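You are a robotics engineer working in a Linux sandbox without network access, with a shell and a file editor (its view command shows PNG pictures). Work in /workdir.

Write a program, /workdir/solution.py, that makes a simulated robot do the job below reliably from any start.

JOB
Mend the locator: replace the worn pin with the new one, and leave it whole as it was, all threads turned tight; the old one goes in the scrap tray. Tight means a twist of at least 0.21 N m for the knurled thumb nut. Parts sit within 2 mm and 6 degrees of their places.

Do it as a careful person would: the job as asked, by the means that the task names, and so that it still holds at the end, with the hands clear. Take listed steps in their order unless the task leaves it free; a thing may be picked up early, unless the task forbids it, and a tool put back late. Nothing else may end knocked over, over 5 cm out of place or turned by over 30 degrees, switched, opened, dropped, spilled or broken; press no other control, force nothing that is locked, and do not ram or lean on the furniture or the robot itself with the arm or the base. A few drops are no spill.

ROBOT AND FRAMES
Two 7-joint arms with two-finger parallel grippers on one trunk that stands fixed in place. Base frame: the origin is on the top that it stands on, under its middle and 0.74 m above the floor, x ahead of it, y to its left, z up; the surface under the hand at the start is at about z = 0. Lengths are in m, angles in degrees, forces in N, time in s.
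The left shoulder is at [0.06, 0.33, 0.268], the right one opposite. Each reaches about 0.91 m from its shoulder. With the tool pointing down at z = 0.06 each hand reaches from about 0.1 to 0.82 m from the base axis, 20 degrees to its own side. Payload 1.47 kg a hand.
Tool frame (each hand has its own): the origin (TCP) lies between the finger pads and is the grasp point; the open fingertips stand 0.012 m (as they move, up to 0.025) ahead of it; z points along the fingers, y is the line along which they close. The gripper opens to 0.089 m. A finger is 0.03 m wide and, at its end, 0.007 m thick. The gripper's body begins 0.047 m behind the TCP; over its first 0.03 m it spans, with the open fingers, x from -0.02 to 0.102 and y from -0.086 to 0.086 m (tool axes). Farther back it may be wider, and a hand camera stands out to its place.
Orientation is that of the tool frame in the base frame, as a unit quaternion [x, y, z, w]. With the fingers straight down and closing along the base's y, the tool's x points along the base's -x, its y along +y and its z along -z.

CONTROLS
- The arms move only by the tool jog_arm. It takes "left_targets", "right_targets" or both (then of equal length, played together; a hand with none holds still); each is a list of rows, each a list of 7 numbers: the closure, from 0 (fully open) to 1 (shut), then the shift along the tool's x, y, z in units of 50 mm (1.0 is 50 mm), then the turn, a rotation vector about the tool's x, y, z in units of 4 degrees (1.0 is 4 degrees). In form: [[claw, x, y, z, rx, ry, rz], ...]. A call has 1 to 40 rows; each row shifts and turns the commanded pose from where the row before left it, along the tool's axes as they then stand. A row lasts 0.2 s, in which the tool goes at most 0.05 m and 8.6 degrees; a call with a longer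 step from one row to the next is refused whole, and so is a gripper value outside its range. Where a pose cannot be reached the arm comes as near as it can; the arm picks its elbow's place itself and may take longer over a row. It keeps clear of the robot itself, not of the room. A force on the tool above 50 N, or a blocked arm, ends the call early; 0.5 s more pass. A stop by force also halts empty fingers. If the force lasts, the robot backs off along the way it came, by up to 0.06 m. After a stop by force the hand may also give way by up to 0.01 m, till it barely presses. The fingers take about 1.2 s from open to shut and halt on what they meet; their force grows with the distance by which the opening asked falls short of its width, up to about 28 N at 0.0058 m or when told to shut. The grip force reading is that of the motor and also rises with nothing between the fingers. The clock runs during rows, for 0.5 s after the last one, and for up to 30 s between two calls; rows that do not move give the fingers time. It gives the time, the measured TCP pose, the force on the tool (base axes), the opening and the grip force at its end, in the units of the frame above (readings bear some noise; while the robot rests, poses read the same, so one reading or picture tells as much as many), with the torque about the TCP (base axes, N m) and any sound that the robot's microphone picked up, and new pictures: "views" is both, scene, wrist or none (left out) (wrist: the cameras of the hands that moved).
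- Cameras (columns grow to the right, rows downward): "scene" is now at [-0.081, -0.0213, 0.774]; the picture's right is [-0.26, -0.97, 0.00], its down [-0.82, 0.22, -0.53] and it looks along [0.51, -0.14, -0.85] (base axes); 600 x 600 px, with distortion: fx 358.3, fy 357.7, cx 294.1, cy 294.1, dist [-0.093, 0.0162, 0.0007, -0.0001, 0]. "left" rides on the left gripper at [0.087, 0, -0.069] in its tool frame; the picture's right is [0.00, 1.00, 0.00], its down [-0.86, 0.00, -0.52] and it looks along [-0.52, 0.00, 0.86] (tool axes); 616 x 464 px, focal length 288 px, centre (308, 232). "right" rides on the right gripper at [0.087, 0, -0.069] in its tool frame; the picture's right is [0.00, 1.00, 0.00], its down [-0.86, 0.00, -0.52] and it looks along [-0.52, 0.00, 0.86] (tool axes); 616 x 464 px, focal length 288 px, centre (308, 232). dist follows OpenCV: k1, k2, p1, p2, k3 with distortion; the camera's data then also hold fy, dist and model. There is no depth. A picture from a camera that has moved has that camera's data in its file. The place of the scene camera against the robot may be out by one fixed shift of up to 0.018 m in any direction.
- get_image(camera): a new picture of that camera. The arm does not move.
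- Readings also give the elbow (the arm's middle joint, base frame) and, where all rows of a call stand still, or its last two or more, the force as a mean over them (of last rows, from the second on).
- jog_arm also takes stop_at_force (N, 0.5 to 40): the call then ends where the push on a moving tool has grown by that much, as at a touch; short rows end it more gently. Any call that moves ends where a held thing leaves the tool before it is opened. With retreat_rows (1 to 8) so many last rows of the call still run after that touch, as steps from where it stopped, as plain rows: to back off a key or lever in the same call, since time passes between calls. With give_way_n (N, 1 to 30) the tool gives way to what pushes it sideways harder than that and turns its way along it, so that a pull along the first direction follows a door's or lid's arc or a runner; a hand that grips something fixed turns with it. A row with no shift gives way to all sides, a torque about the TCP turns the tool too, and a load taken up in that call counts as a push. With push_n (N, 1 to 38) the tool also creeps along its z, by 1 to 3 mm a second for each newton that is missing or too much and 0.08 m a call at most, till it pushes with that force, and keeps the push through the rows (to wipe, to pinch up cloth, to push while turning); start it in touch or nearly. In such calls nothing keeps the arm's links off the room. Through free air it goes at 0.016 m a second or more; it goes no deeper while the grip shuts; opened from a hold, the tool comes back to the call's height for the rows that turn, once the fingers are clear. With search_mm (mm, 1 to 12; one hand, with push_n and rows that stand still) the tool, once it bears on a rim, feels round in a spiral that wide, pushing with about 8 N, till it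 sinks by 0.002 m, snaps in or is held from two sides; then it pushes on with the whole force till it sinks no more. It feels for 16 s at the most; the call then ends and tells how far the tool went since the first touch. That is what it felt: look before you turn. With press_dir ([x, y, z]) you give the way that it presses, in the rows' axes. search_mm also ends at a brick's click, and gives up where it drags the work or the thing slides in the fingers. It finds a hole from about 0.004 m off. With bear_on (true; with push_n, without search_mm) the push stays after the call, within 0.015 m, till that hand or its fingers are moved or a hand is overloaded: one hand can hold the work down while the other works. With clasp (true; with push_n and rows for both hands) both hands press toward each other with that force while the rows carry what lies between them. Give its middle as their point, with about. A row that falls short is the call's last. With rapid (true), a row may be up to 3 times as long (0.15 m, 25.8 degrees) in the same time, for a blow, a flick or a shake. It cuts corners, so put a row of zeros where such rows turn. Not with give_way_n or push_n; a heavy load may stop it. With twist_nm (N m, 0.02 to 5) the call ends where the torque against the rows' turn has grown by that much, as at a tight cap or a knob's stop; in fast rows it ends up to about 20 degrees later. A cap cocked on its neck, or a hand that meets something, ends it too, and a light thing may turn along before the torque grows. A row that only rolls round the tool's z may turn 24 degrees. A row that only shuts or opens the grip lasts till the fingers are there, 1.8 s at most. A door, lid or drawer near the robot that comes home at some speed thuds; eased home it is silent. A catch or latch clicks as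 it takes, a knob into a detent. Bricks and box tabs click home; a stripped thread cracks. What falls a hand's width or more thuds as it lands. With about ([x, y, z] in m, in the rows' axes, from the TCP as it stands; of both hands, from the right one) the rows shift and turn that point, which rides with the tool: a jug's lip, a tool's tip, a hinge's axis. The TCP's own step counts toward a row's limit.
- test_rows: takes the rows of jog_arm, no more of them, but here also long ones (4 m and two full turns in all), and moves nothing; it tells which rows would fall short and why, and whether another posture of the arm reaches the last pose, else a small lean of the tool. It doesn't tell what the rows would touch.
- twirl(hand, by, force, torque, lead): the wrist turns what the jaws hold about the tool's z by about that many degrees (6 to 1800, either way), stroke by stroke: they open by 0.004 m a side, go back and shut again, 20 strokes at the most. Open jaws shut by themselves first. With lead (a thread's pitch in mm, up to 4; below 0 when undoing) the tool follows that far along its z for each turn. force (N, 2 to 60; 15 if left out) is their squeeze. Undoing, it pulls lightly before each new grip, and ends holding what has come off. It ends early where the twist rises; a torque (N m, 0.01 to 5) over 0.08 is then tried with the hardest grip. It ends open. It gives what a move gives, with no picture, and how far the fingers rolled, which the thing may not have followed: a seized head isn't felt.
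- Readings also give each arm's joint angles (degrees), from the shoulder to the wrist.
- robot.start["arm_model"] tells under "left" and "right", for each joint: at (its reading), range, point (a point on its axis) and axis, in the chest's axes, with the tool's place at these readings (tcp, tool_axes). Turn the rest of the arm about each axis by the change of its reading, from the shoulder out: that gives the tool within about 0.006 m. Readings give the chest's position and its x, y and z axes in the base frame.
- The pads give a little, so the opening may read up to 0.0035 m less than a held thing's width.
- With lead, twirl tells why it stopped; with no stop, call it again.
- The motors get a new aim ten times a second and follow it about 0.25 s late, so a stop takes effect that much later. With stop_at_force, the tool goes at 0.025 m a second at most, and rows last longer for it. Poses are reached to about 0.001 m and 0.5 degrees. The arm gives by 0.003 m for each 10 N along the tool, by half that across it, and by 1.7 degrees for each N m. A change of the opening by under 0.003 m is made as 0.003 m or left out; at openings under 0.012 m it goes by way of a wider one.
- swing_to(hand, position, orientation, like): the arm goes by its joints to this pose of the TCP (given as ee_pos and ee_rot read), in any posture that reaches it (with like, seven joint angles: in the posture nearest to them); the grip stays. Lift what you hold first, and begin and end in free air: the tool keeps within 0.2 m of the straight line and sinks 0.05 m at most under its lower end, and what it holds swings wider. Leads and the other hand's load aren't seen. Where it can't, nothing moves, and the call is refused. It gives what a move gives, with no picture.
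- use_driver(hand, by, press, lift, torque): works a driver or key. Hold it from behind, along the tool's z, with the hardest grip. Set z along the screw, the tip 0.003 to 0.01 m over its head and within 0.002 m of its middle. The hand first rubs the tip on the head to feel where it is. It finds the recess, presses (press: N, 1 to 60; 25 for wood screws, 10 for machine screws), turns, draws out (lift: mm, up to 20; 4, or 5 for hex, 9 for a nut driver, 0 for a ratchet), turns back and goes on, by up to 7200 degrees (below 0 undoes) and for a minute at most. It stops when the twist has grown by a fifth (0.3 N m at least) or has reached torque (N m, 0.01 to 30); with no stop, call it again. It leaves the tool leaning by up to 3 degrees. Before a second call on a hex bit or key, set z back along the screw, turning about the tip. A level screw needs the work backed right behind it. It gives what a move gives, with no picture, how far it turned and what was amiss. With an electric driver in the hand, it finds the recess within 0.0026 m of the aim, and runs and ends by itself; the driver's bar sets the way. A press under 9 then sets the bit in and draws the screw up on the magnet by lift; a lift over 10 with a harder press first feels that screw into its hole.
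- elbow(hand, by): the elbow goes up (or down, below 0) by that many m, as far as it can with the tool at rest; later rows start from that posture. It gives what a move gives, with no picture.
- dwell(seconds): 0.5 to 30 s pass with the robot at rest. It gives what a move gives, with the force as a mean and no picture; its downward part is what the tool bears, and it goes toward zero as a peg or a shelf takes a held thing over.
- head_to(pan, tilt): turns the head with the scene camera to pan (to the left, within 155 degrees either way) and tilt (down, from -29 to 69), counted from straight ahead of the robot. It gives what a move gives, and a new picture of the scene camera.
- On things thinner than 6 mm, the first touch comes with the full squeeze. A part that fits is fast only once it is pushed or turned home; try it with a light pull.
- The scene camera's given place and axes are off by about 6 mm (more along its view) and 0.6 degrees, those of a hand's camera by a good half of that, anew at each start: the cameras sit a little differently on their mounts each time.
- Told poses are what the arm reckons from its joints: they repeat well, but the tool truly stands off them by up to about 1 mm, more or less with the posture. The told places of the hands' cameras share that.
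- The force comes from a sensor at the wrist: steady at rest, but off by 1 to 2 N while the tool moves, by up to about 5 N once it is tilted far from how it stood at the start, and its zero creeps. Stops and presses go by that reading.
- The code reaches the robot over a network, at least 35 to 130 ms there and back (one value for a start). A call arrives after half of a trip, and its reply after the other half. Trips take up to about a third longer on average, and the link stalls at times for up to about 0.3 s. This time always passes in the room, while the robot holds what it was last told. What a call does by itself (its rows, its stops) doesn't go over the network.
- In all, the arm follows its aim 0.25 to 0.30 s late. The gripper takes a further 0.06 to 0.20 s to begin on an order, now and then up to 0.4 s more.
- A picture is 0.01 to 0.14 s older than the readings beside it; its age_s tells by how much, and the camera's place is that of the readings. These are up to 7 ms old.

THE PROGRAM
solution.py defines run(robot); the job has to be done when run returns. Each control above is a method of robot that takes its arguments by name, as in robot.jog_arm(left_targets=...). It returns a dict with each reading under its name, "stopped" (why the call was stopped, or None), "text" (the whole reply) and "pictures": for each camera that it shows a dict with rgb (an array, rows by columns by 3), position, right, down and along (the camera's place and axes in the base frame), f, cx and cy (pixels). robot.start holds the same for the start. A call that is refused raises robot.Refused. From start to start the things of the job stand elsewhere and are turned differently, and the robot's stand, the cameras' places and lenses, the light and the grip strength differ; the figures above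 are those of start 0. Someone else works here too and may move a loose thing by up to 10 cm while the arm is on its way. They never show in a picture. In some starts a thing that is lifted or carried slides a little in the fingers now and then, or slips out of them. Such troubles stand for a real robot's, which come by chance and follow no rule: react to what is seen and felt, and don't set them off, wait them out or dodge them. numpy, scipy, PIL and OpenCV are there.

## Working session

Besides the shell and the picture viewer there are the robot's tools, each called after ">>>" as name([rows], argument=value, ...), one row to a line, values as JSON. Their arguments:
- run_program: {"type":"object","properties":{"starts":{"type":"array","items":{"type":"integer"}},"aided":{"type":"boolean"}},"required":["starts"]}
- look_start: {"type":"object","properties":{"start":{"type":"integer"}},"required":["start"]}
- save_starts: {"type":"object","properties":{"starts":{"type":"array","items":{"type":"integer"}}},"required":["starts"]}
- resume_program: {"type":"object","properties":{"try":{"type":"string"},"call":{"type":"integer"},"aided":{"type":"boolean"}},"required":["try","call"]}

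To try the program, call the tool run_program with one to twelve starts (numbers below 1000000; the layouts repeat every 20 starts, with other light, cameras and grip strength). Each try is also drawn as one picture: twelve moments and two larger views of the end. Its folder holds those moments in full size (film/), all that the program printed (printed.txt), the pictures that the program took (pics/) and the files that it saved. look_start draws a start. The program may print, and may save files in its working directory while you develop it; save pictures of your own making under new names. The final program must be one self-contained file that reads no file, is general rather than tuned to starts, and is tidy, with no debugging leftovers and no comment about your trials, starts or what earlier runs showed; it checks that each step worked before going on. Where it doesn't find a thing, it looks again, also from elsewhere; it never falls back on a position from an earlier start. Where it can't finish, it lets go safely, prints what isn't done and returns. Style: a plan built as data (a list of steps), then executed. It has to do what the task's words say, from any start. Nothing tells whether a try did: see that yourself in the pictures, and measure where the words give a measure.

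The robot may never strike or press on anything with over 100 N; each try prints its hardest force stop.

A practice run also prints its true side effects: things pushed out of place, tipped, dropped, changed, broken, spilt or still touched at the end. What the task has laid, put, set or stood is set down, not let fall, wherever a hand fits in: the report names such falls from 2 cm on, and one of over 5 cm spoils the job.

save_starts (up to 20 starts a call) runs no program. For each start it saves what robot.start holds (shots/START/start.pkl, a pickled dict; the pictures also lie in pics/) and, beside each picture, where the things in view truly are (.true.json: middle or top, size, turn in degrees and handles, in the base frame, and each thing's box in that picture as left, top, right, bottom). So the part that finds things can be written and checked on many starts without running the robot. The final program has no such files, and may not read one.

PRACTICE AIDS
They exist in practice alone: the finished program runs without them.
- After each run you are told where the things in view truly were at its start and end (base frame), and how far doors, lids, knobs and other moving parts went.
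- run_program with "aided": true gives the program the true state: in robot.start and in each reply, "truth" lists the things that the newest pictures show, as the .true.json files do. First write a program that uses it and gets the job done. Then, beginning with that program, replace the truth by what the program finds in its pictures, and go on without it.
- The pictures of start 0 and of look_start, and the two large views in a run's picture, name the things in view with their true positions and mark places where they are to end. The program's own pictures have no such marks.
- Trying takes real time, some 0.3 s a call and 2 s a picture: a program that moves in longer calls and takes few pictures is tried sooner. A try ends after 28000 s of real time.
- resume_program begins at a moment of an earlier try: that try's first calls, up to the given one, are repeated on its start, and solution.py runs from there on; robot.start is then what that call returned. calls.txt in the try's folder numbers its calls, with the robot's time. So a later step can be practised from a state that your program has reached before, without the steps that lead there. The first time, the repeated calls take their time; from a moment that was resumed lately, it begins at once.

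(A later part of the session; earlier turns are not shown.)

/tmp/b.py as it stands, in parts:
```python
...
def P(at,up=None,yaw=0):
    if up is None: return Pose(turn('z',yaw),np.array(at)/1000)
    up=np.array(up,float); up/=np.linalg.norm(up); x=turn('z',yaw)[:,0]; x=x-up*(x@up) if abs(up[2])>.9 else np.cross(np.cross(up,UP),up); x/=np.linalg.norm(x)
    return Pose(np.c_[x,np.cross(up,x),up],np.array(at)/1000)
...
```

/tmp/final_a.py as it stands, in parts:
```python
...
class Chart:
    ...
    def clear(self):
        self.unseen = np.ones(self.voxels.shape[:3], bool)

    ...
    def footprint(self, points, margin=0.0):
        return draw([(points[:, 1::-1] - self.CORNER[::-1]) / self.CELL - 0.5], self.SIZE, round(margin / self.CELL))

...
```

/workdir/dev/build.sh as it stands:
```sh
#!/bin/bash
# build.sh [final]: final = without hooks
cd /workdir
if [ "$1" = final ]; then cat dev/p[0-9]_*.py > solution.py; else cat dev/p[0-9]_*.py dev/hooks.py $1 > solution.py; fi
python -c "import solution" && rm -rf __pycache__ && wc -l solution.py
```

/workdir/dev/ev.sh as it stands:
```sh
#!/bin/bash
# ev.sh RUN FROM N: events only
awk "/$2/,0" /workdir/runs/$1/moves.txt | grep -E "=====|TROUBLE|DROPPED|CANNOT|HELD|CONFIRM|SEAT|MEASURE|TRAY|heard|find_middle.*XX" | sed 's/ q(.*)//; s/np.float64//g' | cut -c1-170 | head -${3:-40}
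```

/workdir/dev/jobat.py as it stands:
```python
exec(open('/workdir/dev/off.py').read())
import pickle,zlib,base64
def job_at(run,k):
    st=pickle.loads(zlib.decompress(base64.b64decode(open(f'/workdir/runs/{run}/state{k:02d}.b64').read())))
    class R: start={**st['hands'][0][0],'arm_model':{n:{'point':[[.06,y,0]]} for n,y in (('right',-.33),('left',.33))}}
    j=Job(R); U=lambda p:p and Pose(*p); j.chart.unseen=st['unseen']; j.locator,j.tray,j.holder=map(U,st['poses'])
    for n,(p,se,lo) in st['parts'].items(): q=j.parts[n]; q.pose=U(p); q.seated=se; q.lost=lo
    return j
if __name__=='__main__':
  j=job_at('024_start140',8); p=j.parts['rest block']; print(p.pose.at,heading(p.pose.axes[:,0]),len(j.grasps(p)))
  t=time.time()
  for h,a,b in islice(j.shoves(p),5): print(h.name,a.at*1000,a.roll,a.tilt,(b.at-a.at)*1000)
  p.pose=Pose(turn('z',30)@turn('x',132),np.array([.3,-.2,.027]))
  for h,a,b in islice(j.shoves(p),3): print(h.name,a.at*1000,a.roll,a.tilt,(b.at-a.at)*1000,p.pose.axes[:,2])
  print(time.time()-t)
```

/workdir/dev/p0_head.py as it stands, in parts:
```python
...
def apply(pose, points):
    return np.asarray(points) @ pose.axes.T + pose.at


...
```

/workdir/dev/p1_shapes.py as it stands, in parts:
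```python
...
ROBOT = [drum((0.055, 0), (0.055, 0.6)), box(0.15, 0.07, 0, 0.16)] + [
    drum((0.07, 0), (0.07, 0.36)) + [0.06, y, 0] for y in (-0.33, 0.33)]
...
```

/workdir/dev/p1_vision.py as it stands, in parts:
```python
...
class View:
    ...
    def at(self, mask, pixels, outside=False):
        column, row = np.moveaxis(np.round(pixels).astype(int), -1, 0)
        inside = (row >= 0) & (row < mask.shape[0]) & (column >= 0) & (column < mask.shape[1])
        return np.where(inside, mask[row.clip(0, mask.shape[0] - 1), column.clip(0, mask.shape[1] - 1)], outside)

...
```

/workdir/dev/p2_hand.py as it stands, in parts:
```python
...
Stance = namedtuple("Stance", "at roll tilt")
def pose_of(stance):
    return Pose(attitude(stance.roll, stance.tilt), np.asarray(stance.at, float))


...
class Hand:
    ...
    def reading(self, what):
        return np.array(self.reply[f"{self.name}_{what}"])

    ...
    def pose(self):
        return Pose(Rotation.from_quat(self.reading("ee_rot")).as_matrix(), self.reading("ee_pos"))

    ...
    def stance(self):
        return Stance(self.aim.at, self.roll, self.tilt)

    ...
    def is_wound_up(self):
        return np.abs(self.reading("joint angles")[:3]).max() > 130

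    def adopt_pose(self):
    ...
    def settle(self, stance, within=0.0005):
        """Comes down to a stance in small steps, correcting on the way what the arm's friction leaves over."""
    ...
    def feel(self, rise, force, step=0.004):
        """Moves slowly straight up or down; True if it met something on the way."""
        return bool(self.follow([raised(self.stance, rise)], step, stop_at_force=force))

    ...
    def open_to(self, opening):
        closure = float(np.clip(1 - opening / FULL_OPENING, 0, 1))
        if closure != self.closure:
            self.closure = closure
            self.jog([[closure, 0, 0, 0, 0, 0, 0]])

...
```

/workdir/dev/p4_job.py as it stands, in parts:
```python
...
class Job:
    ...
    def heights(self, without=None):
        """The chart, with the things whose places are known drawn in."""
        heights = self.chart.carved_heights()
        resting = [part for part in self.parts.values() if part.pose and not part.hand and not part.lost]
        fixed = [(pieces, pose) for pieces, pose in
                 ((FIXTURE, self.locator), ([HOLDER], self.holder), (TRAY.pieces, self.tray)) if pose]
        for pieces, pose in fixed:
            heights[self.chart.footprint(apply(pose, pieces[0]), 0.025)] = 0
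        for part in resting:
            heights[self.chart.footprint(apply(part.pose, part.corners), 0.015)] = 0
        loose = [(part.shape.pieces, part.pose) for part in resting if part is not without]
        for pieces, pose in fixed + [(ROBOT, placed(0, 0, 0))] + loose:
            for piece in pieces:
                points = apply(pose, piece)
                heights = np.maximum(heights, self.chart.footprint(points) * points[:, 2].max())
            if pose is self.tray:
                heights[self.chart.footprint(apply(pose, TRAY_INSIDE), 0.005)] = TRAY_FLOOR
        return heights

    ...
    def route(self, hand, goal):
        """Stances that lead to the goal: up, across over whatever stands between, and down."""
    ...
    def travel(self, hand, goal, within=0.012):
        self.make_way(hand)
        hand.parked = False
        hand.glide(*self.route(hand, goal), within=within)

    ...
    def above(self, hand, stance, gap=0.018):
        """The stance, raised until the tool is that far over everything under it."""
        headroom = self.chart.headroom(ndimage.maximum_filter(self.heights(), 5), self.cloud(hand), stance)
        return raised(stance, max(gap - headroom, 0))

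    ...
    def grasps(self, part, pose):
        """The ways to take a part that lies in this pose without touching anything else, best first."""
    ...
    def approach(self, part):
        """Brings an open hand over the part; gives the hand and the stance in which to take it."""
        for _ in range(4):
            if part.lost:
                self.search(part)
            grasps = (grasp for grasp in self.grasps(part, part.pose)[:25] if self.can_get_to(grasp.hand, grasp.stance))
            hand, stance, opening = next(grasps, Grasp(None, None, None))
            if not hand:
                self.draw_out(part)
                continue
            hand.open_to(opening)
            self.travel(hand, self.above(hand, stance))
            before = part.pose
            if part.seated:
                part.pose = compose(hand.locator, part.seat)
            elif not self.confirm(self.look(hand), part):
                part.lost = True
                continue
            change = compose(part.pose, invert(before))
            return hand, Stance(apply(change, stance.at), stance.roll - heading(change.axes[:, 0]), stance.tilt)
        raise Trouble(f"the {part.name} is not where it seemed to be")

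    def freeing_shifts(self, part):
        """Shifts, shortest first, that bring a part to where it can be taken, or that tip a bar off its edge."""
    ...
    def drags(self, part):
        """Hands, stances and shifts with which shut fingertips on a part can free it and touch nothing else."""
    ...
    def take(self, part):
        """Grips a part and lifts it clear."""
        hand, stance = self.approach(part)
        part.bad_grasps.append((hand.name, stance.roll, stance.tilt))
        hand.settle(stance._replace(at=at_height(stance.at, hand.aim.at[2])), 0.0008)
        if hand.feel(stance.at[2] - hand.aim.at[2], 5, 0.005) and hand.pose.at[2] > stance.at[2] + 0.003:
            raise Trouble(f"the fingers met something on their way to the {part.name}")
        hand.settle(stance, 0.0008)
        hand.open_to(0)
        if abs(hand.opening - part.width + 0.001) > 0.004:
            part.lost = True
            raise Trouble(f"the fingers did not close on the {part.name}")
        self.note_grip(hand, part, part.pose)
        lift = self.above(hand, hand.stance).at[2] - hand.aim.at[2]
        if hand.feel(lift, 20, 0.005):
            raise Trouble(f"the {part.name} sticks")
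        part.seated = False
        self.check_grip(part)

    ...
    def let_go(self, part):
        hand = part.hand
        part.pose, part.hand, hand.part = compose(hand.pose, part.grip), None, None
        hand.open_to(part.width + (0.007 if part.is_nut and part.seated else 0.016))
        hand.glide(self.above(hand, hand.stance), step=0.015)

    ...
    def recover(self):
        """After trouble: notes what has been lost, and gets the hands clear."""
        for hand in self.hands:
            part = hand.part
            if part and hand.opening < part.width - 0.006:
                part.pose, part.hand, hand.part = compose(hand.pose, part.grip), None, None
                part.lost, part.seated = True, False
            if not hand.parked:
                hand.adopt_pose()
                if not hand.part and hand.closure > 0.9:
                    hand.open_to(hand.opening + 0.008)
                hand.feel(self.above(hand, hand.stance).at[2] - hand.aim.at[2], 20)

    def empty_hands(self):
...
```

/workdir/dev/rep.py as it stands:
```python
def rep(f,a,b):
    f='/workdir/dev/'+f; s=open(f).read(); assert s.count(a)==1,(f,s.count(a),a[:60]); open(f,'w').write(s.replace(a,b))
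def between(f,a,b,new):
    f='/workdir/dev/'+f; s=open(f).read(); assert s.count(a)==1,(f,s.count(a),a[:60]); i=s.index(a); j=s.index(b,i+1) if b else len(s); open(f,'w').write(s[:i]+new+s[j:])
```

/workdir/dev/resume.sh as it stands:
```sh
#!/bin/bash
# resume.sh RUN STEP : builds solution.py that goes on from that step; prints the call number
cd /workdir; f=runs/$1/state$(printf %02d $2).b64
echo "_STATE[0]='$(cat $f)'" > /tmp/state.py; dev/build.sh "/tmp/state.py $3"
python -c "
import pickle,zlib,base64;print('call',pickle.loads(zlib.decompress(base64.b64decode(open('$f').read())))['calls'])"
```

```bash
cd /workdir && awk '/===== screw on the second/,0' runs/030_start166/moves.txt | grep -E "CANNOT|MEASURE|TROUBLE" | cut -c1-150 | head -12; cat > /tmp/b2.py <<'EOF'
src=open('/tmp/b.py').read().split('for run,k,name')[0]
exec(src)
j=job_at('030_start166',10); p=j.parts['second nut']; print(p.pose,p.lost)
for n,q in j.parts.items(): print(n,q.pose.at,q.seated)
H=j.heights(without=p)
img=cv2.applyColorMap((H/.28*255).clip(0,255).astype(np.uint8),cv2.COLORMAP_JET)
img[j.chart.footprint(apply(p.pose,p.corners))]=255
cv2.imwrite('/tmp/m.png',cv2.resize(img[::-1,::-1],None,fx=3,fy=3,interpolation=0))
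print(len(j.grasps(p,p.pose)),list(j.freeing_shifts(p))[:5],len(list(islice(j.drags(p),25))))
EOF
python /tmp/b2.py
```

```text
[859] MEASURE second nut (121.2 36.3 14.0) (0) 0.87 (110.1 43.5 14.0) yaw35.9 up(0.59 -0.81 -0.00) ERR(-0.6 0.2 1.0) yaw-0.1 ttilt90
[859] TROUBLE no hand can get at the second nut
[888] MEASURE second nut (120.6 33.5 14.0) (0) 0.86 (109.8 43.7 14.0) yaw35.3 up(0.58 -0.82 0.00) ERR(-1.0 0.3 1.0) yaw-0.7 ttilt90
[888] TROUBLE no hand can get at the second nut
[917] MEASURE second nut (121.0 35.3 14.0) (0) 0.87 (109.6 43.5 14.0) yaw35.4 up(0.58 -0.82 0.00) ERR(-1.2 0.2 1.0) yaw-0.6 ttilt90
[917] TROUBLE no hand can get at the second nut
[945] MEASURE second nut (120.6 33.7 14.0) (0) 0.86 (110.1 43.5 14.0) yaw-144.3 up(0.58 -0.81 -0.00) ERR(-0.6 0.2 1.0) yaw-0.3 ttilt90
[945] TROUBLE no hand can get at the second nut
[973] MEASURE second nut (120.6 33.6 14.0) (0) 0.87 (109.4 43.6 14.0) yaw35.5 up(0.58 -0.81 0.00) ERR(-1.4 0.3 1.0) yaw-0.5 ttilt90
[973] TROUBLE no hand can get at the second nut
[1001] MEASURE second nut (120.4 33.5 14.0) (0) 0.86 (109.7 43.9 14.0) yaw33.8 up(0.56 -0.83 -0.00) ERR(-1.3 0.4 1.0) yaw-2.2 ttilt90
[1001] TROUBLE no hand can get at the second nut
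Pose(axes=array([[ 0.34,  0.94,  0.  ],
       [-0.94,  0.34,  0.  ],
       [ 0.  , -0.  ,  1.  ]]), at=array([ 0.37, -0.22,  0.  ])) False
first nut [0.23 0.11 0.13] True
second nut [ 0.37 -0.22  0.  ] False
rest block [0.23 0.15 0.12] True
keeper plate [0.23 0.15 0.1 ] True
worn pin [ 0.26 -0.2   0.02] False
new pin [0.23 0.15 0.08] True
237 [array([0.02, 0.  , 0.  ]), array([0.02, 0.01, 0.  ]), array([0.01, 0.02, 0.  ]), array([0.  , 0.02, 0.  ]), array([-0.01,  0.02,  0.  ])] 25
```

View /tmp/m.png

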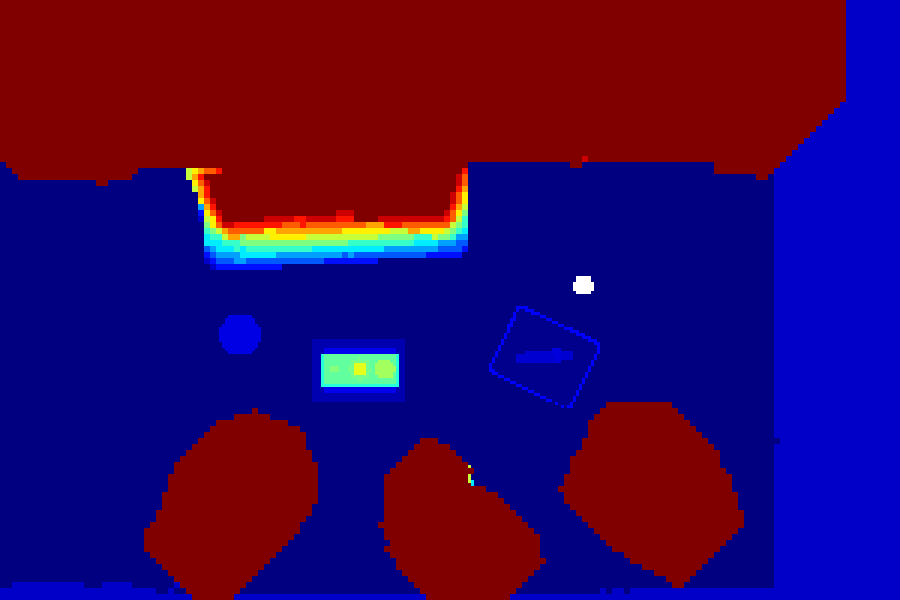

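```bash
cd /workdir && python - <<'EOF'
exec(open('dev/rep.py').read())
rep('p2_hand.py','''        return np.abs(self.reading("joint angles")[:3]).max() > 130
''','''        """Whether the shoulder is near its stops or the wrist is bent over backward."""
        joints = self.reading("joint angles")
        return np.abs(joints[:3]).max() > 130 or abs(joints[4]) > 100 or joints[5] < 0
''')
rep('p4_job.py','''        for part in resting:
            heights[self''','''        for piece in ROBOT:
            heights[self.chart.footprint(piece, 0.075)] = 0
        for part in resting:
            heights[self''')
rep('p4_job.py','''        part.bad_grasps.append((hand.name, stance.roll, stance.tilt))
        hand.settle(stance._replace''','''        hand.settle(stance._replace''')
rep('p4_job.py','''            hand.open_to(opening)
            self.travel(hand, self.above(hand, stance))
            before''','''            part.bad_grasps.append((hand.name, stance.roll, stance.tilt))
            hand.open_to(opening)
            self.travel(hand, self.above(hand, stance))
            before''')
rep('p4_job.py','''                hand.feel(self.above(hand, hand.stance).at[2] - hand.aim.at[2], 20)
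''','''                if hand.feel(self.above(hand, hand.stance).at[2] - hand.aim.at[2], 20) and hand.part:
                    part.seated, part.lost = part.is_nut, not part.is_nut
                    self.let_go(part)
''')
rep('p4_job.py','''        """After trouble: notes what has been lost, and gets the hands clear."""''','''        """After trouble: notes what has been lost, lets go of what is stuck, and gets the hands clear."""''')
EOF
dev/resume.sh 030_start166 10
```

```text
1661 solution.py
call 512
```

>>> resume_program(try="030_start166", call=512, aided=true)

```text
start 166: the program ran to its end; ended at 1042 s after 141 calls; force stops 0; side effects: none; picture: runs/031_start166/film.png
truly, at the start (base frame, m): new pin middle [0.29, 0.35, 0.053], turned -90.0 degrees; blue keeper plate middle [0.235, 0.15, 0.11], turned -90.0 degrees; black rest block middle [0.235, 0.15, 0.127], turned -90.0 degrees; knurled thumb nut middle [0.235, 0.192, 0.141], turned -90.0 degrees; knurled thumb nut middle [0.235, 0.108, 0.141], turned -90.0 degrees; worn pin middle [0.235, 0.15, 0.124], turned -90.0 degrees; loc scrap top [0.253, -0.157, 0.004], turned -116.0 degrees; leaflet middle [0.512, 0.19, 0.133], turned -87.0 degrees; scrap tray middle [0.253, -0.157, 0.018], turned -116.0 degrees
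truly, at the end (base frame, m): new pin middle [0.235, 0.15, 0.124], turned -120.0 degrees; blue keeper plate middle [0.235, 0.15, 0.11], turned -90.0 degrees; black rest block middle [0.235, 0.149, 0.127], turned -90.0 degrees; knurled thumb nut middle [0.235, 0.108, 0.141], turned 97.0 degrees; knurled thumb nut middle [0.235, 0.192, 0.141], turned 147.0 degrees; worn pin middle [0.256, -0.155, 0.013], turned -155.0 degrees; loc scrap top [0.253, -0.157, 0.004], turned -116.0 degrees
The locator is mended.
```

```bash
cd /workdir && sed -i 's/(.45 if _EP\[.drops.\]<4 else 0)/((.3 if s.part.is_bar else .6) if _EP["drops"]<4 else 0)/' dev/drops2.py && grep -n "on=" dev/drops2.py && dev/build.sh dev/drops2.py
```

```text
11:        on=R.random()<((.3 if s.part.is_bar else .6) if _EP["drops"]<4 else 0)
1688 solution.py
```

>>> run_program(starts=[162,163,167,168,169,170,171,172,173,174,175,176], aided=true)

```text
start 162: the program ran to its end; ended at 1028 s after 633 calls; force stops 0; side effects: none; picture: runs/032_start162/film.png
truly, at the start (base frame, m): new pin middle [0.34, 0.35, 0.053], turned -90.0 degrees; blue keeper plate middle [0.285, 0.15, 0.11], turned -90.0 degrees; black rest block middle [0.285, 0.15, 0.127], turned -90.0 degrees; knurled thumb nut middle [0.285, 0.192, 0.141], turned -90.0 degrees; knurled thumb nut middle [0.285, 0.108, 0.141], turned -90.0 degrees; worn pin middle [0.285, 0.15, 0.124], turned -90.0 degrees; loc scrap top [0.266, -0.116, 0.004], turned -120.0 degrees; leaflet middle [0.608, 0.159, 0.133], turned -95.0 degrees; scrap tray middle [0.266, -0.116, 0.018], turned -120.0 degrees
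truly, at the end (base frame, m): new pin middle [0.285, 0.15, 0.124], turned -120.0 degrees; blue keeper plate middle [0.285, 0.15, 0.11], turned -90.0 degrees; black rest block middle [0.285, 0.15, 0.127], turned -90.0 degrees; knurled thumb nut middle [0.285, 0.192, 0.141], turned 13.0 degrees; knurled thumb nut middle [0.285, 0.108, 0.141], turned 9.0 degrees; worn pin middle [0.272, -0.118, 0.013], turned -172.0 degrees; loc scrap top [0.266, -0.116, 0.004], turned -120.0 degrees
take off the first nut: (induced) drop of first nut
take off the first nut: (induced) drop of first nut
take off the keeper plate: (induced) drop of keeper plate
lay the worn pin in the scrap tray: (induced) drop of worn pin
The locator is mended.

start 163: the program ran to its end; ended at 496 s after 472 calls; force stops 0; side effects: none; picture: runs/032_start163/film.png
truly, at the start (base frame, m): new pin middle [0.29, 0.35, 0.053], turned -90.0 degrees; blue keeper plate middle [0.235, 0.15, 0.11], turned -90.0 degrees; black rest block middle [0.235, 0.15, 0.127], turned -90.0 degrees; knurled thumb nut middle [0.235, 0.192, 0.141], turned -90.0 degrees; knurled thumb nut middle [0.235, 0.108, 0.141], turned -90.0 degrees; worn pin middle [0.235, 0.15, 0.124], turned -90.0 degrees; loc scrap top [0.284, -0.124, 0.004], turned -112.0 degrees; leaflet middle [0.538, 0.198, 0.133], turned -103.0 degrees; scrap tray middle [0.284, -0.124, 0.018], turned -112.0 degrees
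truly, at the end (base frame, m): new pin middle [0.29, 0.35, 0.053], turned -90.0 degrees; blue keeper plate middle [0.073, 0.153, 0.006], turned -135.0 degrees; black rest block middle [0.458, -0.168, 0.011], turned -90.0 degrees; knurled thumb nut middle [0.377, -0.364, 0.009], turned -152.0 degrees; knurled thumb nut middle [0.373, -0.264, 0.009], turned -154.0 degrees; worn pin middle [0.235, 0.15, 0.124], turned -90.0 degrees; loc scrap top [0.284, -0.124, 0.004], turned -112.0 degrees
take off the rest block: (induced) drop of rest block
lay the worn pin in the scrap tray: no hand can get at the worn pin
lay the worn pin in the scrap tray: no hand can get at the worn pin
lay the worn pin in the scrap tray: no hand can get at the worn pin
lay the worn pin in the scrap tray: no hand can get at the worn pin
lay the worn pin in the scrap tray: no hand can get at the worn pin
lay the worn pin in the scrap tray: no hand can get at the worn pin
lay the worn pin in the scrap tray: no hand can get at the worn pin
lay the worn pin in the scrap tray: no hand can get at the worn pin
Not done: lay the worn pin in the scrap tray; fit the new pin; fit the keeper plate; fit the rest block; screw on the first nut; screw on the second nut; make sure that the first nut is still tight; make sure that the worn pin still lies in the tray; take the hands clear

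start 167: the program ran to its end; ended at 1030 s after 633 calls; force stops 0; side effects: none; picture: runs/032_start167/film.png
truly, at the start (base frame, m): new pin middle [0.34, 0.15, 0.053], turned -90.0 degrees; blue keeper plate middle [0.285, -0.05, 0.11], turned -90.0 degrees; black rest block middle [0.285, -0.05, 0.127], turned -90.0 degrees; knurled thumb nut middle [0.285, -0.008, 0.141], turned -90.0 degrees; knurled thumb nut middle [0.285, -0.092, 0.141], turned -90.0 degrees; worn pin middle [0.285, -0.05, 0.124], turned -90.0 degrees; loc scrap top [0.293, -0.265, 0.004], turned -99.0 degrees; scrap tray middle [0.293, -0.265, 0.018], turned -99.0 degrees; leaflet middle [0.623, 0.033, 0.133], turned -88.0 degrees
truly, at the end (base frame, m): new pin middle [0.285, -0.05, 0.124], turned -121.0 degrees; blue keeper plate middle [0.285, -0.05, 0.11], turned -90.0 degrees; black rest block middle [0.285, -0.05, 0.127], turned -90.0 degrees; knurled thumb nut middle [0.285, -0.008, 0.141], turned 13.0 degrees; knurled thumb nut middle [0.285, -0.092, 0.141], turned -44.0 degrees; worn pin middle [0.29, -0.264, 0.013], turned 5.0 degrees; loc scrap top [0.293, -0.265, 0.004], turned -99.0 degrees; scrap tray middle [0.293, -0.265, 0.018], turned -99.0 degrees
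take off the rest block: the right hand lost what it held
fit the new pin: (induced) drop of new pin
fit the rest block: (induced) drop of rest block
fit the rest block: (induced) drop of rest block
screw on the first nut: (induced) drop of first nut
The locator is mended.

start 168: the program ran to its end; ended at 1093 s after 714 calls; force stops 0; side effects: none; picture: runs/032_start168/film.png
truly, at the start (base frame, m): new pin middle [0.29, 0.15, 0.053], turned -90.0 degrees; blue keeper plate middle [0.235, -0.05, 0.11], turned -90.0 degrees; black rest block middle [0.235, -0.05, 0.127], turned -90.0 degrees; knurled thumb nut middle [0.235, -0.008, 0.141], turned -90.0 degrees; knurled thumb nut middle [0.235, -0.092, 0.141], turned -90.0 degrees; worn pin middle [0.235, -0.05, 0.124], turned -90.0 degrees; loc scrap top [0.325, -0.33, 0.004], turned -76.0 degrees; leaflet middle [0.547, -0.151, 0.133], turned -98.0 degrees; scrap tray middle [0.325, -0.33, 0.018], turned -76.0 degrees
truly, at the end (base frame, m): new pin middle [0.235, -0.05, 0.124], turned -135.0 degrees; blue keeper plate middle [0.235, -0.05, 0.11], turned -90.0 degrees; black rest block middle [0.235, -0.05, 0.127], turned -90.0 degrees; knurled thumb nut middle [0.235, -0.008, 0.141], turned 94.0 degrees; knurled thumb nut middle [0.235, -0.092, 0.141], turned 130.0 degrees; worn pin middle [0.327, -0.329, 0.014], turned 176.0 degrees; loc scrap top [0.325, -0.33, 0.004], turned -76.0 degrees; scrap tray middle [0.325, -0.33, 0.018], turned -76.0 degrees
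fit the rest block: the fingers met something on their way to the rest block
screw on the first nut: (induced) drop of first nut
screw on the first nut: (induced) drop of first nut
screw on the second nut: (induced) drop of second nut
The locator is mended.

start 169: the program ran to its end; ended at 676 s after 411 calls; force stops 0; side effects: none; picture: runs/032_start169/film.png
truly, at the start (base frame, m): new pin middle [0.39, 0.3, 0.053], turned -90.0 degrees; blue keeper plate middle [0.335, 0.1, 0.11], turned -90.0 degrees; black rest block middle [0.335, 0.1, 0.127], turned -90.0 degrees; knurled thumb nut middle [0.335, 0.142, 0.141], turned -90.0 degrees; knurled thumb nut middle [0.335, 0.058, 0.141], turned -90.0 degrees; worn pin middle [0.335, 0.1, 0.124], turned -90.0 degrees; loc scrap top [0.322, -0.096, 0.004], turned -116.0 degrees; leaflet middle [0.574, 0.178, 0.133], turned -85.0 degrees; scrap tray middle [0.322, -0.096, 0.018], turned -116.0 degrees
truly, at the end (base frame, m): new pin middle [0.405, 0.192, 0.009], turned -161.0 degrees; blue keeper plate middle [0.498, -0.403, 0.006], turned -90.0 degrees; black rest block middle [0.354, -0.447, 0.011], turned -90.0 degrees; knurled thumb nut middle [0.393, -0.319, 0.009], turned 116.0 degrees; knurled thumb nut middle [0.408, -0.228, 0.009], turned -107.0 degrees; worn pin middle [0.32, -0.098, 0.013], turned 24.0 degrees
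take off the rest block: the right hand lost what it held
fit the new pin: (induced) drop of new pin
fit the new pin: the left hand lost what it held
fit the new pin: (induced) drop of new pin
fit the new pin: no hand can get at the new pin
fit the new pin: no hand can get at the new pin
fit the new pin: no hand can get at the new pin
fit the new pin: no hand can get at the new pin
fit the new pin: no hand can get at the new pin
Not done: fit the new pin; fit the keeper plate; fit the rest block; screw on the first nut; screw on the second nut; make sure that the first nut is still tight; make sure that the worn pin still lies in the tray; take the hands clear

start 170: the program ran to its end; ended at 889 s after 575 calls; force stops 0; side effects: none; picture: runs/032_start170/film.png
truly, at the start (base frame, m): new pin middle [0.39, 0.25, 0.053], turned -90.0 degrees; blue keeper plate middle [0.335, 0.05, 0.11], turned -90.0 degrees; black rest block middle [0.335, 0.05, 0.127], turned -90.0 degrees; knurled thumb nut middle [0.335, 0.092, 0.141], turned -90.0 degrees; knurled thumb nut middle [0.335, 0.008, 0.141], turned -90.0 degrees; worn pin middle [0.335, 0.05, 0.124], turned -90.0 degrees; loc scrap top [0.344, -0.192, 0.004], turned -56.0 degrees; leaflet middle [0.607, -0.02, 0.133], turned -92.0 degrees; scrap tray middle [0.344, -0.192, 0.018], turned -56.0 degrees
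truly, at the end (base frame, m): new pin middle [0.335, 0.05, 0.124], turned -121.0 degrees; blue keeper plate middle [0.335, 0.05, 0.11], turned -90.0 degrees; black rest block middle [0.335, 0.05, 0.127], turned -90.0 degrees; knurled thumb nut middle [0.335, 0.092, 0.141], turned 91.0 degrees; knurled thumb nut middle [0.335, 0.008, 0.141], turned -22.0 degrees; worn pin middle [0.339, -0.193, 0.014], turned 167.0 degrees; loc scrap top [0.344, -0.192, 0.004], turned -56.0 degrees
take off the keeper plate: (induced) drop of keeper plate
fit the new pin: (induced) drop of new pin
screw on the second nut: (induced) drop of second nut
The locator is mended.

start 171: the program ran to its end; ended at 1354 s after 800 calls; force stops 0; side effects: none; picture: runs/032_start171/film.png
truly, at the start (base frame, m): new pin middle [0.34, 0.35, 0.053], turned -90.0 degrees; blue keeper plate middle [0.285, 0.15, 0.11], turned -90.0 degrees; black rest block middle [0.285, 0.15, 0.127], turned -90.0 degrees; knurled thumb nut middle [0.285, 0.192, 0.141], turned -90.0 degrees; knurled thumb nut middle [0.285, 0.108, 0.141], turned -90.0 degrees; worn pin middle [0.285, 0.15, 0.124], turned -90.0 degrees; loc scrap top [0.428, -0.113, 0.004], turned -75.0 degrees; leaflet middle [0.569, 0.238, 0.133], turned -88.0 degrees; scrap tray middle [0.428, -0.113, 0.018], turned -75.0 degrees
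truly, at the end (base frame, m): new pin middle [0.285, 0.15, 0.124], turned -120.0 degrees; blue keeper plate middle [0.285, 0.15, 0.11], turned -90.0 degrees; black rest block middle [0.285, 0.149, 0.127], turned -90.0 degrees; knurled thumb nut middle [0.285, 0.192, 0.141], turned -72.0 degrees; knurled thumb nut middle [0.285, 0.108, 0.141], turned -15.0 degrees; worn pin middle [0.429, -0.116, 0.014], turned 14.0 degrees; loc scrap top [0.428, -0.113, 0.004], turned -75.0 degrees
lay the worn pin in the scrap tray: (induced) drop of worn pin
lay the worn pin in the scrap tray: (induced) drop of worn pin
lay the worn pin in the scrap tray: (induced) drop of worn pin
lay the worn pin in the scrap tray: (induced) drop of worn pin
The locator is mended.

start 172: the program ran to its end; ended at 1081 s after 700 calls; force stops 0; side effects: none; picture: runs/032_start172/film.png
truly, at the start (base frame, m): new pin middle [0.29, 0.2, 0.053], turned -90.0 degrees; blue keeper plate middle [0.235, 0.0, 0.11], turned -90.0 degrees; black rest block middle [0.235, 0.0, 0.127], turned -90.0 degrees; knurled thumb nut middle [0.235, 0.042, 0.141], turned -90.0 degrees; knurled thumb nut middle [0.235, -0.042, 0.141], turned -90.0 degrees; worn pin middle [0.235, 0.0, 0.124], turned -90.0 degrees; loc scrap top [0.316, -0.292, 0.004], turned -65.0 degrees; leaflet middle [0.538, -0.029, 0.133], turned -96.0 degrees; scrap tray middle [0.316, -0.292, 0.018], turned -65.0 degrees
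truly, at the end (base frame, m): new pin middle [0.235, 0.0, 0.124], turned -135.0 degrees; blue keeper plate middle [0.235, 0.001, 0.11], turned -90.0 degrees; black rest block middle [0.235, 0.0, 0.127], turned -90.0 degrees; knurled thumb nut middle [0.235, 0.042, 0.141], turned -48.0 degrees; knurled thumb nut middle [0.235, -0.042, 0.141], turned 15.0 degrees; worn pin middle [0.315, -0.294, 0.013], turned 43.0 degrees; loc scrap top [0.316, -0.292, 0.004], turned -65.0 degrees; scrap tray middle [0.316, -0.292, 0.018], turned -65.0 degrees
take off the rest block: (induced) drop of rest block
screw on the second nut: (induced) drop of second nut
screw on the second nut: (induced) drop of second nut
screw on the second nut: (induced) drop of second nut
The locator is mended.

start 173: the program ran to its end; ended at 1079 s after 694 calls; force stops 0; side effects: none; picture: runs/032_start173/film.png
truly, at the start (base frame, m): new pin middle [0.39, 0.25, 0.053], turned -90.0 degrees; blue keeper plate middle [0.335, 0.05, 0.11], turned -90.0 degrees; black rest block middle [0.335, 0.05, 0.127], turned -90.0 degrees; knurled thumb nut middle [0.335, 0.092, 0.141], turned -90.0 degrees; knurled thumb nut middle [0.335, 0.008, 0.141], turned -90.0 degrees; worn pin middle [0.335, 0.05, 0.124], turned -90.0 degrees; loc scrap top [0.435, -0.191, 0.004], turned -110.0 degrees; leaflet middle [0.594, 0.149, 0.133], turned -81.0 degrees; scrap tray middle [0.435, -0.191, 0.018], turned -110.0 degrees
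truly, at the end (base frame, m): new pin middle [0.335, 0.05, 0.124], turned -54.0 degrees; blue keeper plate middle [0.335, 0.05, 0.11], turned -90.0 degrees; black rest block middle [0.335, 0.05, 0.127], turned -90.0 degrees; knurled thumb nut middle [0.335, 0.092, 0.141], turned 2.0 degrees; knurled thumb nut middle [0.335, 0.008, 0.141], turned -84.0 degrees; worn pin middle [0.437, -0.19, 0.013], turned 158.0 degrees; loc scrap top [0.435, -0.191, 0.004], turned -110.0 degrees
lay the worn pin in the scrap tray: (induced) drop of worn pin
lay the worn pin in the scrap tray: (induced) drop of worn pin
fit the new pin: (induced) drop of new pin
fit the new pin: the left hand lost what it held
screw on the first nut: (induced) drop of first nut
The locator is mended.

start 174: the program ran to its end; ended at 1442 s after 777 calls; force stops 0; side effects: none; picture: runs/032_start174/film.png
truly, at the start (base frame, m): new pin middle [0.34, 0.2, 0.053], turned -90.0 degrees; blue keeper plate middle [0.285, 0.0, 0.11], turned -90.0 degrees; black rest block middle [0.285, 0.0, 0.127], turned -90.0 degrees; knurled thumb nut middle [0.285, 0.042, 0.141], turned -90.0 degrees; knurled thumb nut middle [0.285, -0.042, 0.141], turned -90.0 degrees; worn pin middle [0.285, 0.0, 0.124], turned -90.0 degrees; loc scrap top [0.269, -0.2, 0.004], turned -59.0 degrees; leaflet middle [0.583, 0.071, 0.133], turned -92.0 degrees; scrap tray middle [0.269, -0.2, 0.018], turned -59.0 degrees
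truly, at the end (base frame, m): loc scrap top [0.269, -0.2, 0.004], turned -59.0 degrees; scrap tray middle [0.269, -0.2, 0.018], turned -59.0 degrees
take off the first nut: (induced) drop of first nut
take off the first nut: (induced) drop of first nut
take off the first nut: the first nut was not found
take off the first nut: the first nut was not found
take off the first nut: the first nut was not found
take off the first nut: the first nut was not found
take off the first nut: the first nut was not found
take off the first nut: the first nut was not found
Not done: take off the first nut; take off the second nut; take off the rest block; take off the keeper plate; lay the worn pin in the scrap tray; fit the new pin; fit the keeper plate; fit the rest block; screw on the first nut; screw on the second nut; make sure that the first nut is still tight; make sure that the worn pin still lies in the tray; take the hands clear

start 175: the program ran to its end; ended at 1134 s after 679 calls; force stops 0; side effects: none; picture: runs/032_start175/film.png
truly, at the start (base frame, m): new pin middle [0.34, 0.2, 0.053], turned -90.0 degrees; blue keeper plate middle [0.285, 0.0, 0.11], turned -90.0 degrees; black rest block middle [0.285, 0.0, 0.127], turned -90.0 degrees; knurled thumb nut middle [0.285, 0.042, 0.141], turned -90.0 degrees; knurled thumb nut middle [0.285, -0.042, 0.141], turned -90.0 degrees; worn pin middle [0.285, 0.0, 0.124], turned -90.0 degrees; loc scrap top [0.28, -0.243, 0.004], turned -91.0 degrees; leaflet middle [0.507, 0.129, 0.133], turned -92.0 degrees; scrap tray middle [0.28, -0.243, 0.018], turned -91.0 degrees
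truly, at the end (base frame, m): new pin middle [0.285, 0.0, 0.124], turned -135.0 degrees; blue keeper plate middle [0.285, 0.001, 0.11], turned -90.0 degrees; black rest block middle [0.285, 0.0, 0.127], turned -90.0 degrees; knurled thumb nut middle [0.285, 0.042, 0.141], turned 14.0 degrees; knurled thumb nut middle [0.285, -0.042, 0.141], turned 24.0 degrees; worn pin middle [0.276, -0.244, 0.013], turned 17.0 degrees; loc scrap top [0.28, -0.243, 0.004], turned -91.0 degrees; scrap tray middle [0.28, -0.243, 0.018], turned -91.0 degrees
take off the rest block: the right hand lost what it held
take off the keeper plate: the right hand lost what it held
take off the keeper plate: (induced) drop of keeper plate
take off the keeper plate: the right hand lost what it held
The locator is mended.

start 176: the program ran to its end; ended at 1031 s after 644 calls; force stops 0; side effects: none; picture: runs/032_start176/film.png
truly, at the start (base frame, m): new pin middle [0.39, 0.25, 0.053], turned -90.0 degrees; blue keeper plate middle [0.335, 0.05, 0.11], turned -90.0 degrees; black rest block middle [0.335, 0.05, 0.127], turned -90.0 degrees; knurled thumb nut middle [0.335, 0.092, 0.141], turned -90.0 degrees; knurled thumb nut middle [0.335, 0.008, 0.141], turned -90.0 degrees; worn pin middle [0.335, 0.05, 0.124], turned -90.0 degrees; loc scrap top [0.317, -0.174, 0.004], turned -58.0 degrees; scrap tray middle [0.317, -0.174, 0.018], turned -58.0 degrees; leaflet middle [0.625, 0.019, 0.133], turned -89.0 degrees
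truly, at the end (base frame, m): new pin middle [0.335, 0.05, 0.124], turned -83.0 degrees; blue keeper plate middle [0.335, 0.05, 0.11], turned -90.0 degrees; black rest block middle [0.335, 0.05, 0.127], turned -90.0 degrees; knurled thumb nut middle [0.335, 0.092, 0.141], turned 14.0 degrees; knurled thumb nut middle [0.335, 0.008, 0.141], turned -130.0 degrees; worn pin middle [0.31, -0.175, 0.013], turned 46.0 degrees; loc scrap top [0.317, -0.174, 0.004], turned -58.0 degrees
fit the keeper plate: (induced) drop of keeper plate
fit the rest block: the right hand lost what it held
fit the rest block: (induced) drop of rest block
screw on the first nut: (induced) drop of first nut
screw on the second nut: the right hand lost what it held
The locator is mended.
```

```bash
cd /workdir && awk '/===== take off the keeper/,0' runs/032_start163/moves.txt | grep -v -E "VIEW|\] settle<" | cut -c1-170 | head -24; echo;  dev/ev.sh 032_start169 "===== fit the new pin" 200 | grep -v -E "HELD|SEAT|CONFIRM|TRAY" | head -24; echo; dev/ev.sh 032_start174 "DROPPED" 200 | grep -v -E "HELD|SEAT|CONFIRM|TRAY|CANNOT" | head -20; dev/ev.sh 032_start168 "===== fit the rest" 8
```

```text
[426] ===== take off the keeper plate calls 244
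[428] open_to<approach<take r (457.4 -167.9 56.0) r90.1 t-0.4 F(0.3 0.0 0.2) T-0.01 w70.0 q(-13 12 35 137 -13 34 -58)  
[433] travel<approach<take r (234.5 150.9 151.5) r90.1 t-0.4 F(0.2 0.1 0.3) T0.00 w69.6 q(19 22 56 113 -22 57 -4)  
[435] feel<take<take_off r (234.9 150.9 127.9) r90.1 t-0.4 F(0.1 -0.1 0.3) T0.00 w69.6 q(20 24 54 114 -25 54 -2)  
[440] open_to<take<take_off r (234.5 149.9 129.1) r90.2 t0.2 F(0.0 -0.7 1.2) T-0.01 w50.0 q(19 24 55 115 -24 53 -3)  
[444] feel<take<take_off r (234.6 149.2 212.0) r90.2 t0.1 F(0.2 0.1 -1.8) T0.00 w50.0 q(15 16 60 109 -15 64 -9)  
[444] HELD keeper plate 0.99 d(-0.0 0.0 0.2) hold(0.0 0.0 19.3) lean0.1 ERR(-0.4 -0.7 -0.3) yaw-0.0 ttilt0
[444] CANNOT right (0.073 0.152 0.028 45.060 0.061) can_get_to<landing<set_down
[447] travel<set_down<take_off r (72.0 151.7 41.0) r135.1 t0.3 F(-0.1 -0.2 -1.4) T0.00 w50.0 q(44 28 45 125 -32 39 66)  
[447] HELD keeper plate 0.99 d(0.3 0.0 -0.4) hold(0.3 0.0 18.9) lean-0.1 ERR(-0.7 0.0 0.1) yaw-0.0 ttilt0
[449] feel<lower<set_down r (72.1 152.1 25.2) r135.0 t0.3 F(0.2 -0.3 -1.6) T-0.01 w50.0 q(46 30 43 124 -34 38 68) stopped in row 6 (right hand): t 
[451] open_to<let_go<lower r (72.2 152.4 25.3) r135.0 t0.3 F(0.2 0.0 0.1) T0.01 w65.6 q(46 30 43 124 -34 38 68)  
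[452] let_go<lower<set_down r (72.9 152.3 50.5) r135.1 t0.3 F(0.2 -0.5 0.3) T-0.01 w65.6 q(43 26 46 124 -30 40 65)  
[452] CONFIRM keeper plate True ov0.96 sh1.00 d(0.2 0.4 0.0) (72.6 152.8 0.0) yaw44.8 up(-0.00 0.00 1.00) ERR(-0.4 -0.2 0.0) yaw-0.2 ttilt0
[452] ===== lay the worn pin in the scrap tray calls 263
[452] CANNOT right (0.235 0.157 0.154 90.000 -30.000) can_get_to<approach<take
[452] CANNOT right (0.236 0.156 0.154 105.000 -30.000) can_get_to<approach<take
[452] CANNOT right (0.235 0.159 0.152 90.000 -45.000) can_get_to<approach<take
[452] CANNOT right (0.237 0.159 0.152 105.000 -45.000) can_get_to<approach<take
[452] CANNOT right (0.236 0.144 0.154 255.000 -30.000) can_get_to<approach<take
[452] CANNOT right (0.228 0.150 0.154 0.000 -30.000) can_get_to<approach<take
[452] CANNOT right (0.228 0.148 0.154 -15.000 -30.000) can_get_to<approach<take
[452] CANNOT right (0.229 0.147 0.154 -30.000 -30.000) can_get_to<approach<take
[452] CANNOT right (0.237 0.141 0.152 255.000 -45.000) can_get_to<approach<take

[469] ===== fit the new pin calls 276
[494] DROPPED new pin (390 300 114) feel<take<fetch<put_on
[494] TROUBLE (induced) drop of new pin
[495] TROUBLE the left hand lost what it held
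[522] MEASURE new pin (388.1 300.6 42.4) (0 8 28) 0.87 (390.3 300.4 8.0) yaw-2.8 up(-0.00 0.00 1.00) ERR(0.3 -0.6 0.0) yaw-79.8 ttilt0
[541] DROPPED new pin (381 268 144) travel<hover_over_seat<put_on
[541] TROUBLE (induced) drop of new pin
[566] MEASURE new pin (405.0 194.3 10.0) (0 8 14) 0.93 (389.5 233.5 12.4) yaw110.6 up(0.35 -0.93 -0.06) ERR(0.3 -0.5 0.8) yaw-88.4 ttilt94
[566] TROUBLE no hand can get at the new pin
[592] MEASURE new pin (404.1 193.2 10.0) (0 8 14) 0.92 (389.4 233.7 12.4) yaw110.7 up(0.35 -0.93 -0.06) ERR(0.3 -0.3 0.8) yaw-88.3 ttilt94
[592] TROUBLE no hand can get at the new pin
[618] MEASURE new pin (404.2 193.2 10.0) (0 8 14) 0.93 (389.4 233.4 12.4) yaw110.6 up(0.35 -0.93 -0.06) ERR(0.2 -0.6 0.8) yaw-88.4 ttilt94
[618] TROUBLE no hand can get at the new pin
[643] MEASURE new pin (405.1 191.2 10.0) (0 8 14) 0.94 (389.4 233.7 12.4) yaw110.5 up(0.35 -0.93 -0.06) ERR(0.2 -0.4 0.8) yaw-88.5 ttilt94
[643] TROUBLE no hand can get at the new pin
[668] MEASURE new pin (404.9 190.9 10.0) (0 8 14) 0.95 (389.5 233.6 12.4) yaw110.7 up(0.35 -0.93 -0.06) ERR(0.4 -0.5 0.8) yaw-88.3 ttilt94
[668] TROUBLE no hand can get at the new pin

[206] DROPPED first nut (286 -42 228) unscrew<take_off
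[206] TROUBLE (induced) drop of first nut
[222] MEASURE first nut (285.7 -0.7 104.0) (0 30 116 132 138 142) 0.88 (285.6 -42.8 138.0) yaw1.0 up(-0.00 0.00 1.00) ERR(0.6 -0.8 -1.0) yaw-68.0 ttilt0
[244] feel<take<take_off r (285.9 -43.1 197.6) r59.7 t-0.2 F(-0.2 0.0 0.1) T0.00 w33.5  heard: thud
[246] DROPPED first nut (286 -44 213) feel<take<take_off
[246] TROUBLE (induced) drop of first nut
[263] MEASURE first nut (285.7 -0.7 104.0) (0 30 116 132 138 142) None
[285] MEASURE first nut (347.6 218.1 14.0) (0 28 33 98) 0.25 (337.5 189.1 42.0) yaw-23.5 up(0.40 0.92 -0.00) ERR(56.1 155.4 -99.0) yaw66.5 ttilt0
[300] MEASURE first nut (249.6 66.6 11.3) (0 14 30 116 132) None
[312] MEASURE first nut (286.3 -44.5 0.0) (0 14 30 116 132 138 142) None
[346] MEASURE first nut (306.6 235.7 14.0) (0 28) 0.24 (339.0 211.3 42.0) yaw2.2 up(0.04 -1.00 -0.00) ERR(54.4 160.3 -99.0) yaw-87.8 ttilt0
[359] MEASURE first nut (176.0 204.7 11.3) (0) None
[401] MEASURE first nut (-15.6 -99.9 11.3) (0) None
[414] MEASURE first nut (305.9 176.2 14.0) (0 28) 0.23 (350.5 200.9 42.0) yaw-79.1 up(-0.98 -0.19 -0.00) ERR(56.6 157.2 -99.0) yaw10.9 ttilt0
[430] MEASURE first nut (273.1 -201.4 -0.0) (0 4) None
[430] TROUBLE the first nut was not found
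[454] MEASURE first nut (285.7 -0.7 104.0) (0 30 116 132 138 142) None
[478] MEASURE first nut (342.7 221.6 14.0) (0 28 33 98) 0.23 (345.5 193.3 42.0) yaw-138.2 up(-0.67 0.75 0.00) ERR(54.5 158.0 -99.0) yaw-48.2 ttilt0
[491] MEASURE first nut (373.7 267.1 14.0) (0) None
[505] MEASURE first nut (286.3 -44.5 0.0) (0 14 30 116 132 138 142) None
[475] ===== fit the rest block calls 291
[480] CONFIRM rest block True ov0.76 sh0.87 d(0.2 0.2 0.0) (142.3 150.9 0.0) yaw90.1 up(-0.00 0.00 1.00) ERR(0.3 2.9 0.0) yaw0.1 ttilt0
[494] TROUBLE the fingers met something on their way to the rest block
[513] CONFIRM rest block False ov0.00 sh0.00 d(0.0 0.0 0.0) (142.3 150.9 0.0) yaw90.1 up(-0.00 0.00 1.00) ERR(56.3 51.9 0.0) yaw-2.9 ttilt0
[533] MEASURE rest block (91.9 100.3 4.6) (0) 0.91 (85.7 99.4 0.0) yaw93.2 up(-0.00 0.00 1.00) ERR(-0.3 0.4 0.0) yaw0.2 ttilt0
[538] CONFIRM rest block True ov0.87 sh0.98 d(0.1 -0.2 0.0) (85.8 99.2 0.0) yaw92.9 up(-0.00 0.00 1.00) ERR(-0.2 0.2 0.0) yaw-0.1 ttilt0
[552] HELD rest block 0.33 d(4.2 0.0 15.6) hold(4.6 0.0 37.4) lean-15.6 ERR(0.2 -0.4 -16.8) yaw0.1 ttilt0
[556] HELD rest block 0.86 d(0.1 0.0 -0.3) hold(0.5 0.0 21.4) lean-15.4 ERR(0.5 -0.1 0.1) yaw0.4 ttilt0
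```

```bash
cd /workdir && cat > /tmp/b2.py <<'EOF'
src=open('/tmp/b.py').read().split('for run,k,name')[0]
exec(src)
j=job_at('032_start163',5); p=j.parts['worn pin']; h=j.hands[0]
h.aim=pose_of(Stance(np.array([.0729,.1523,.0505]),135,0)); h.roll=135; h.tilt=0
g=j.grasps(p,p.pose); print([(x.hand.name,x.stance.roll,x.stance.tilt) for x in g[:26]])
print([np.hstack(s).round(2).tolist() for s in j.route(h,g[0].stance)])
j=job_at('032_start169',6); p=j.parts['new pin']; pose=P((389.5,233.5,12.4),(.35,-.93,-.06)); p.pose=pose; p.seated=False; p.lost=False
H=j.heights(without=p)
img=cv2.applyColorMap((H/.28*255).clip(0,255).astype(np.uint8),cv2.COLORMAP_JET)
img[j.chart.footprint(apply(pose,p.corners))]=255
cv2.imwrite('/tmp/m.png',cv2.resize(img[::-1,::-1],None,fx=3,fy=3,interpolation=0))
print(list(j.freeing_shifts(p)))
EOF
python /tmp/b2.py; python - <<'EOF'
import json
for l in open('/workdir/runs/032_start174/views.jsonl'):
    v=json.loads(l)
    if v['time']>246 and v['time']<430:
        t=[t['centre'] for t in v['truth'] or [] if 'nut' in t['name'] and t['centre'][2]<.1]
        if t: print(v['n'],v['who'],t)
EOF
python -c "
import cv2,numpy as np,glob
a=cv2.imread('/tmp/m.png'); f=sorted(glob.glob('/workdir/runs/032_start174/film/*'));print(f[-3:]); b=cv2.imread(f[-1]); b=cv2.resize(b,(int(b.shape[1]*600/b.shape[0]),600)); cv2.imwrite('/tmp/m.png',np.hstack([a,b]))"
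```

```text
[('right', np.float64(90.0), -30), ('right', np.float64(105.0), -30), ('right', np.float64(90.0), -45), ('right', np.float64(105.0), -45), ('right', np.float64(255.0), -30), ('right', np.float64(0.0), -30), ('right', np.float64(-15.0), -30), ('right', np.float64(-30.0), -30), ('right', np.float64(255.0), -45), ('right', np.float64(120.0), -30), ('right', np.float64(135.0), -30), ('right', np.float64(150.0), -30), ('right', np.float64(165.0), -30), ('right', np.float64(75.0), -15), ('right', np.float64(180.0), -30), ('right', np.float64(195.0), -30), ('right', np.float64(0.0), -45), ('right', np.float64(90.0), -15), ('right', np.float64(210.0), -30), ('right', np.float64(225.0), -30), ('right', np.float64(105.0), -15), ('right', np.float64(240.0), -30), ('right', np.float64(45.0), -30), ('right', np.float64(120.0), -45), ('right', np.float64(135.0), -45), ('right', np.float64(150.0), -45)]
[[0.07, 0.15, 0.05, 135.0, 0.0], [0.11, 0.15, 0.15, 126.0, -6.0], [0.14, 0.15, 0.18, 117.0, -12.0], [0.17, 0.15, 0.21, 108.0, -18.0], [0.2, 0.16, 0.21, 99.0, -24.0], [0.23, 0.16, 0.21, 90.0, -30.0], [0.23, 0.16, 0.15, 90.0, -30.0]]
[]
26 views_round<examine<search [[-0.022, -0.1, 0.013]]
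27 views_round<examine<search [[-0.022, -0.1, 0.013]]
28 views_round<examine<search [[-0.022, -0.1, 0.013]]
29 views_round<likely_places<search [[-0.022, -0.1, 0.013]]
30 views_round<likely_places<search [[-0.022, -0.1, 0.013]]
31 views_round<examine<search [[-0.022, -0.1, 0.013]]
32 views_round<examine<search [[-0.022, -0.1, 0.013]]
33 views_round<examine<search [[-0.022, -0.1, 0.013]]
34 views_round<examine<search [[-0.022, -0.1, 0.013]]
35 views_round<examine<search [[-0.022, -0.1, 0.013]]
36 views_round<examine<search [[-0.022, -0.1, 0.013]]
37 views_round<examine<search [[-0.022, -0.1, 0.013]]
38 views_round<examine<search [[-0.022, -0.1, 0.013]]
39 views_round<examine<search [[-0.022, -0.1, 0.013]]
40 scan<likely_places<search [[-0.022, -0.1, 0.013]]
41 scan<likely_places<search [[-0.022, -0.1, 0.013]]
42 scan<likely_places<search [[-0.022, -0.1, 0.013]]
43 scan<likely_places<search [[-0.022, -0.1, 0.013]]
44 views_round<examine<search [[-0.022, -0.1, 0.013]]
45 views_round<examine<search [[-0.022, -0.1, 0.013]]
46 views_round<examine<search [[-0.022, -0.1, 0.013]]
47 views_round<examine<search [[-0.022, -0.1, 0.013]]
48 views_round<examine<search [[-0.022, -0.1, 0.013]]
49 views_round<examine<search [[-0.022, -0.1, 0.013]]
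50 scan<likely_places<search [[-0.022, -0.1, 0.013]]
51 scan<likely_places<search [[-0.022, -0.1, 0.013]]
52 scan<likely_places<search [[-0.022, -0.1, 0.013]]
53 scan<likely_places<search [[-0.022, -0.1, 0.013]]
54 views_round<examine<search [[-0.022, -0.1, 0.013]]
55 views_round<examine<search [[-0.022, -0.1, 0.013]]
56 views_round<examine<search [[-0.022, -0.1, 0.013]]
57 views_round<examine<search [[-0.022, -0.1, 0.013]]
58 views_round<examine<search [[-0.022, -0.1, 0.013]]
59 views_round<examine<search [[-0.022, -0.1, 0.013]]
60 views_round<examine<search [[-0.022, -0.1, 0.013]]
61 views_round<examine<search [[-0.022, -0.1, 0.013]]
['/workdir/runs/032_start174/film/09_1008s.png', '/workdir/runs/032_start174/film/10_1250s.png', '/workdir/runs/032_start174/film/11_1442s.png']
```

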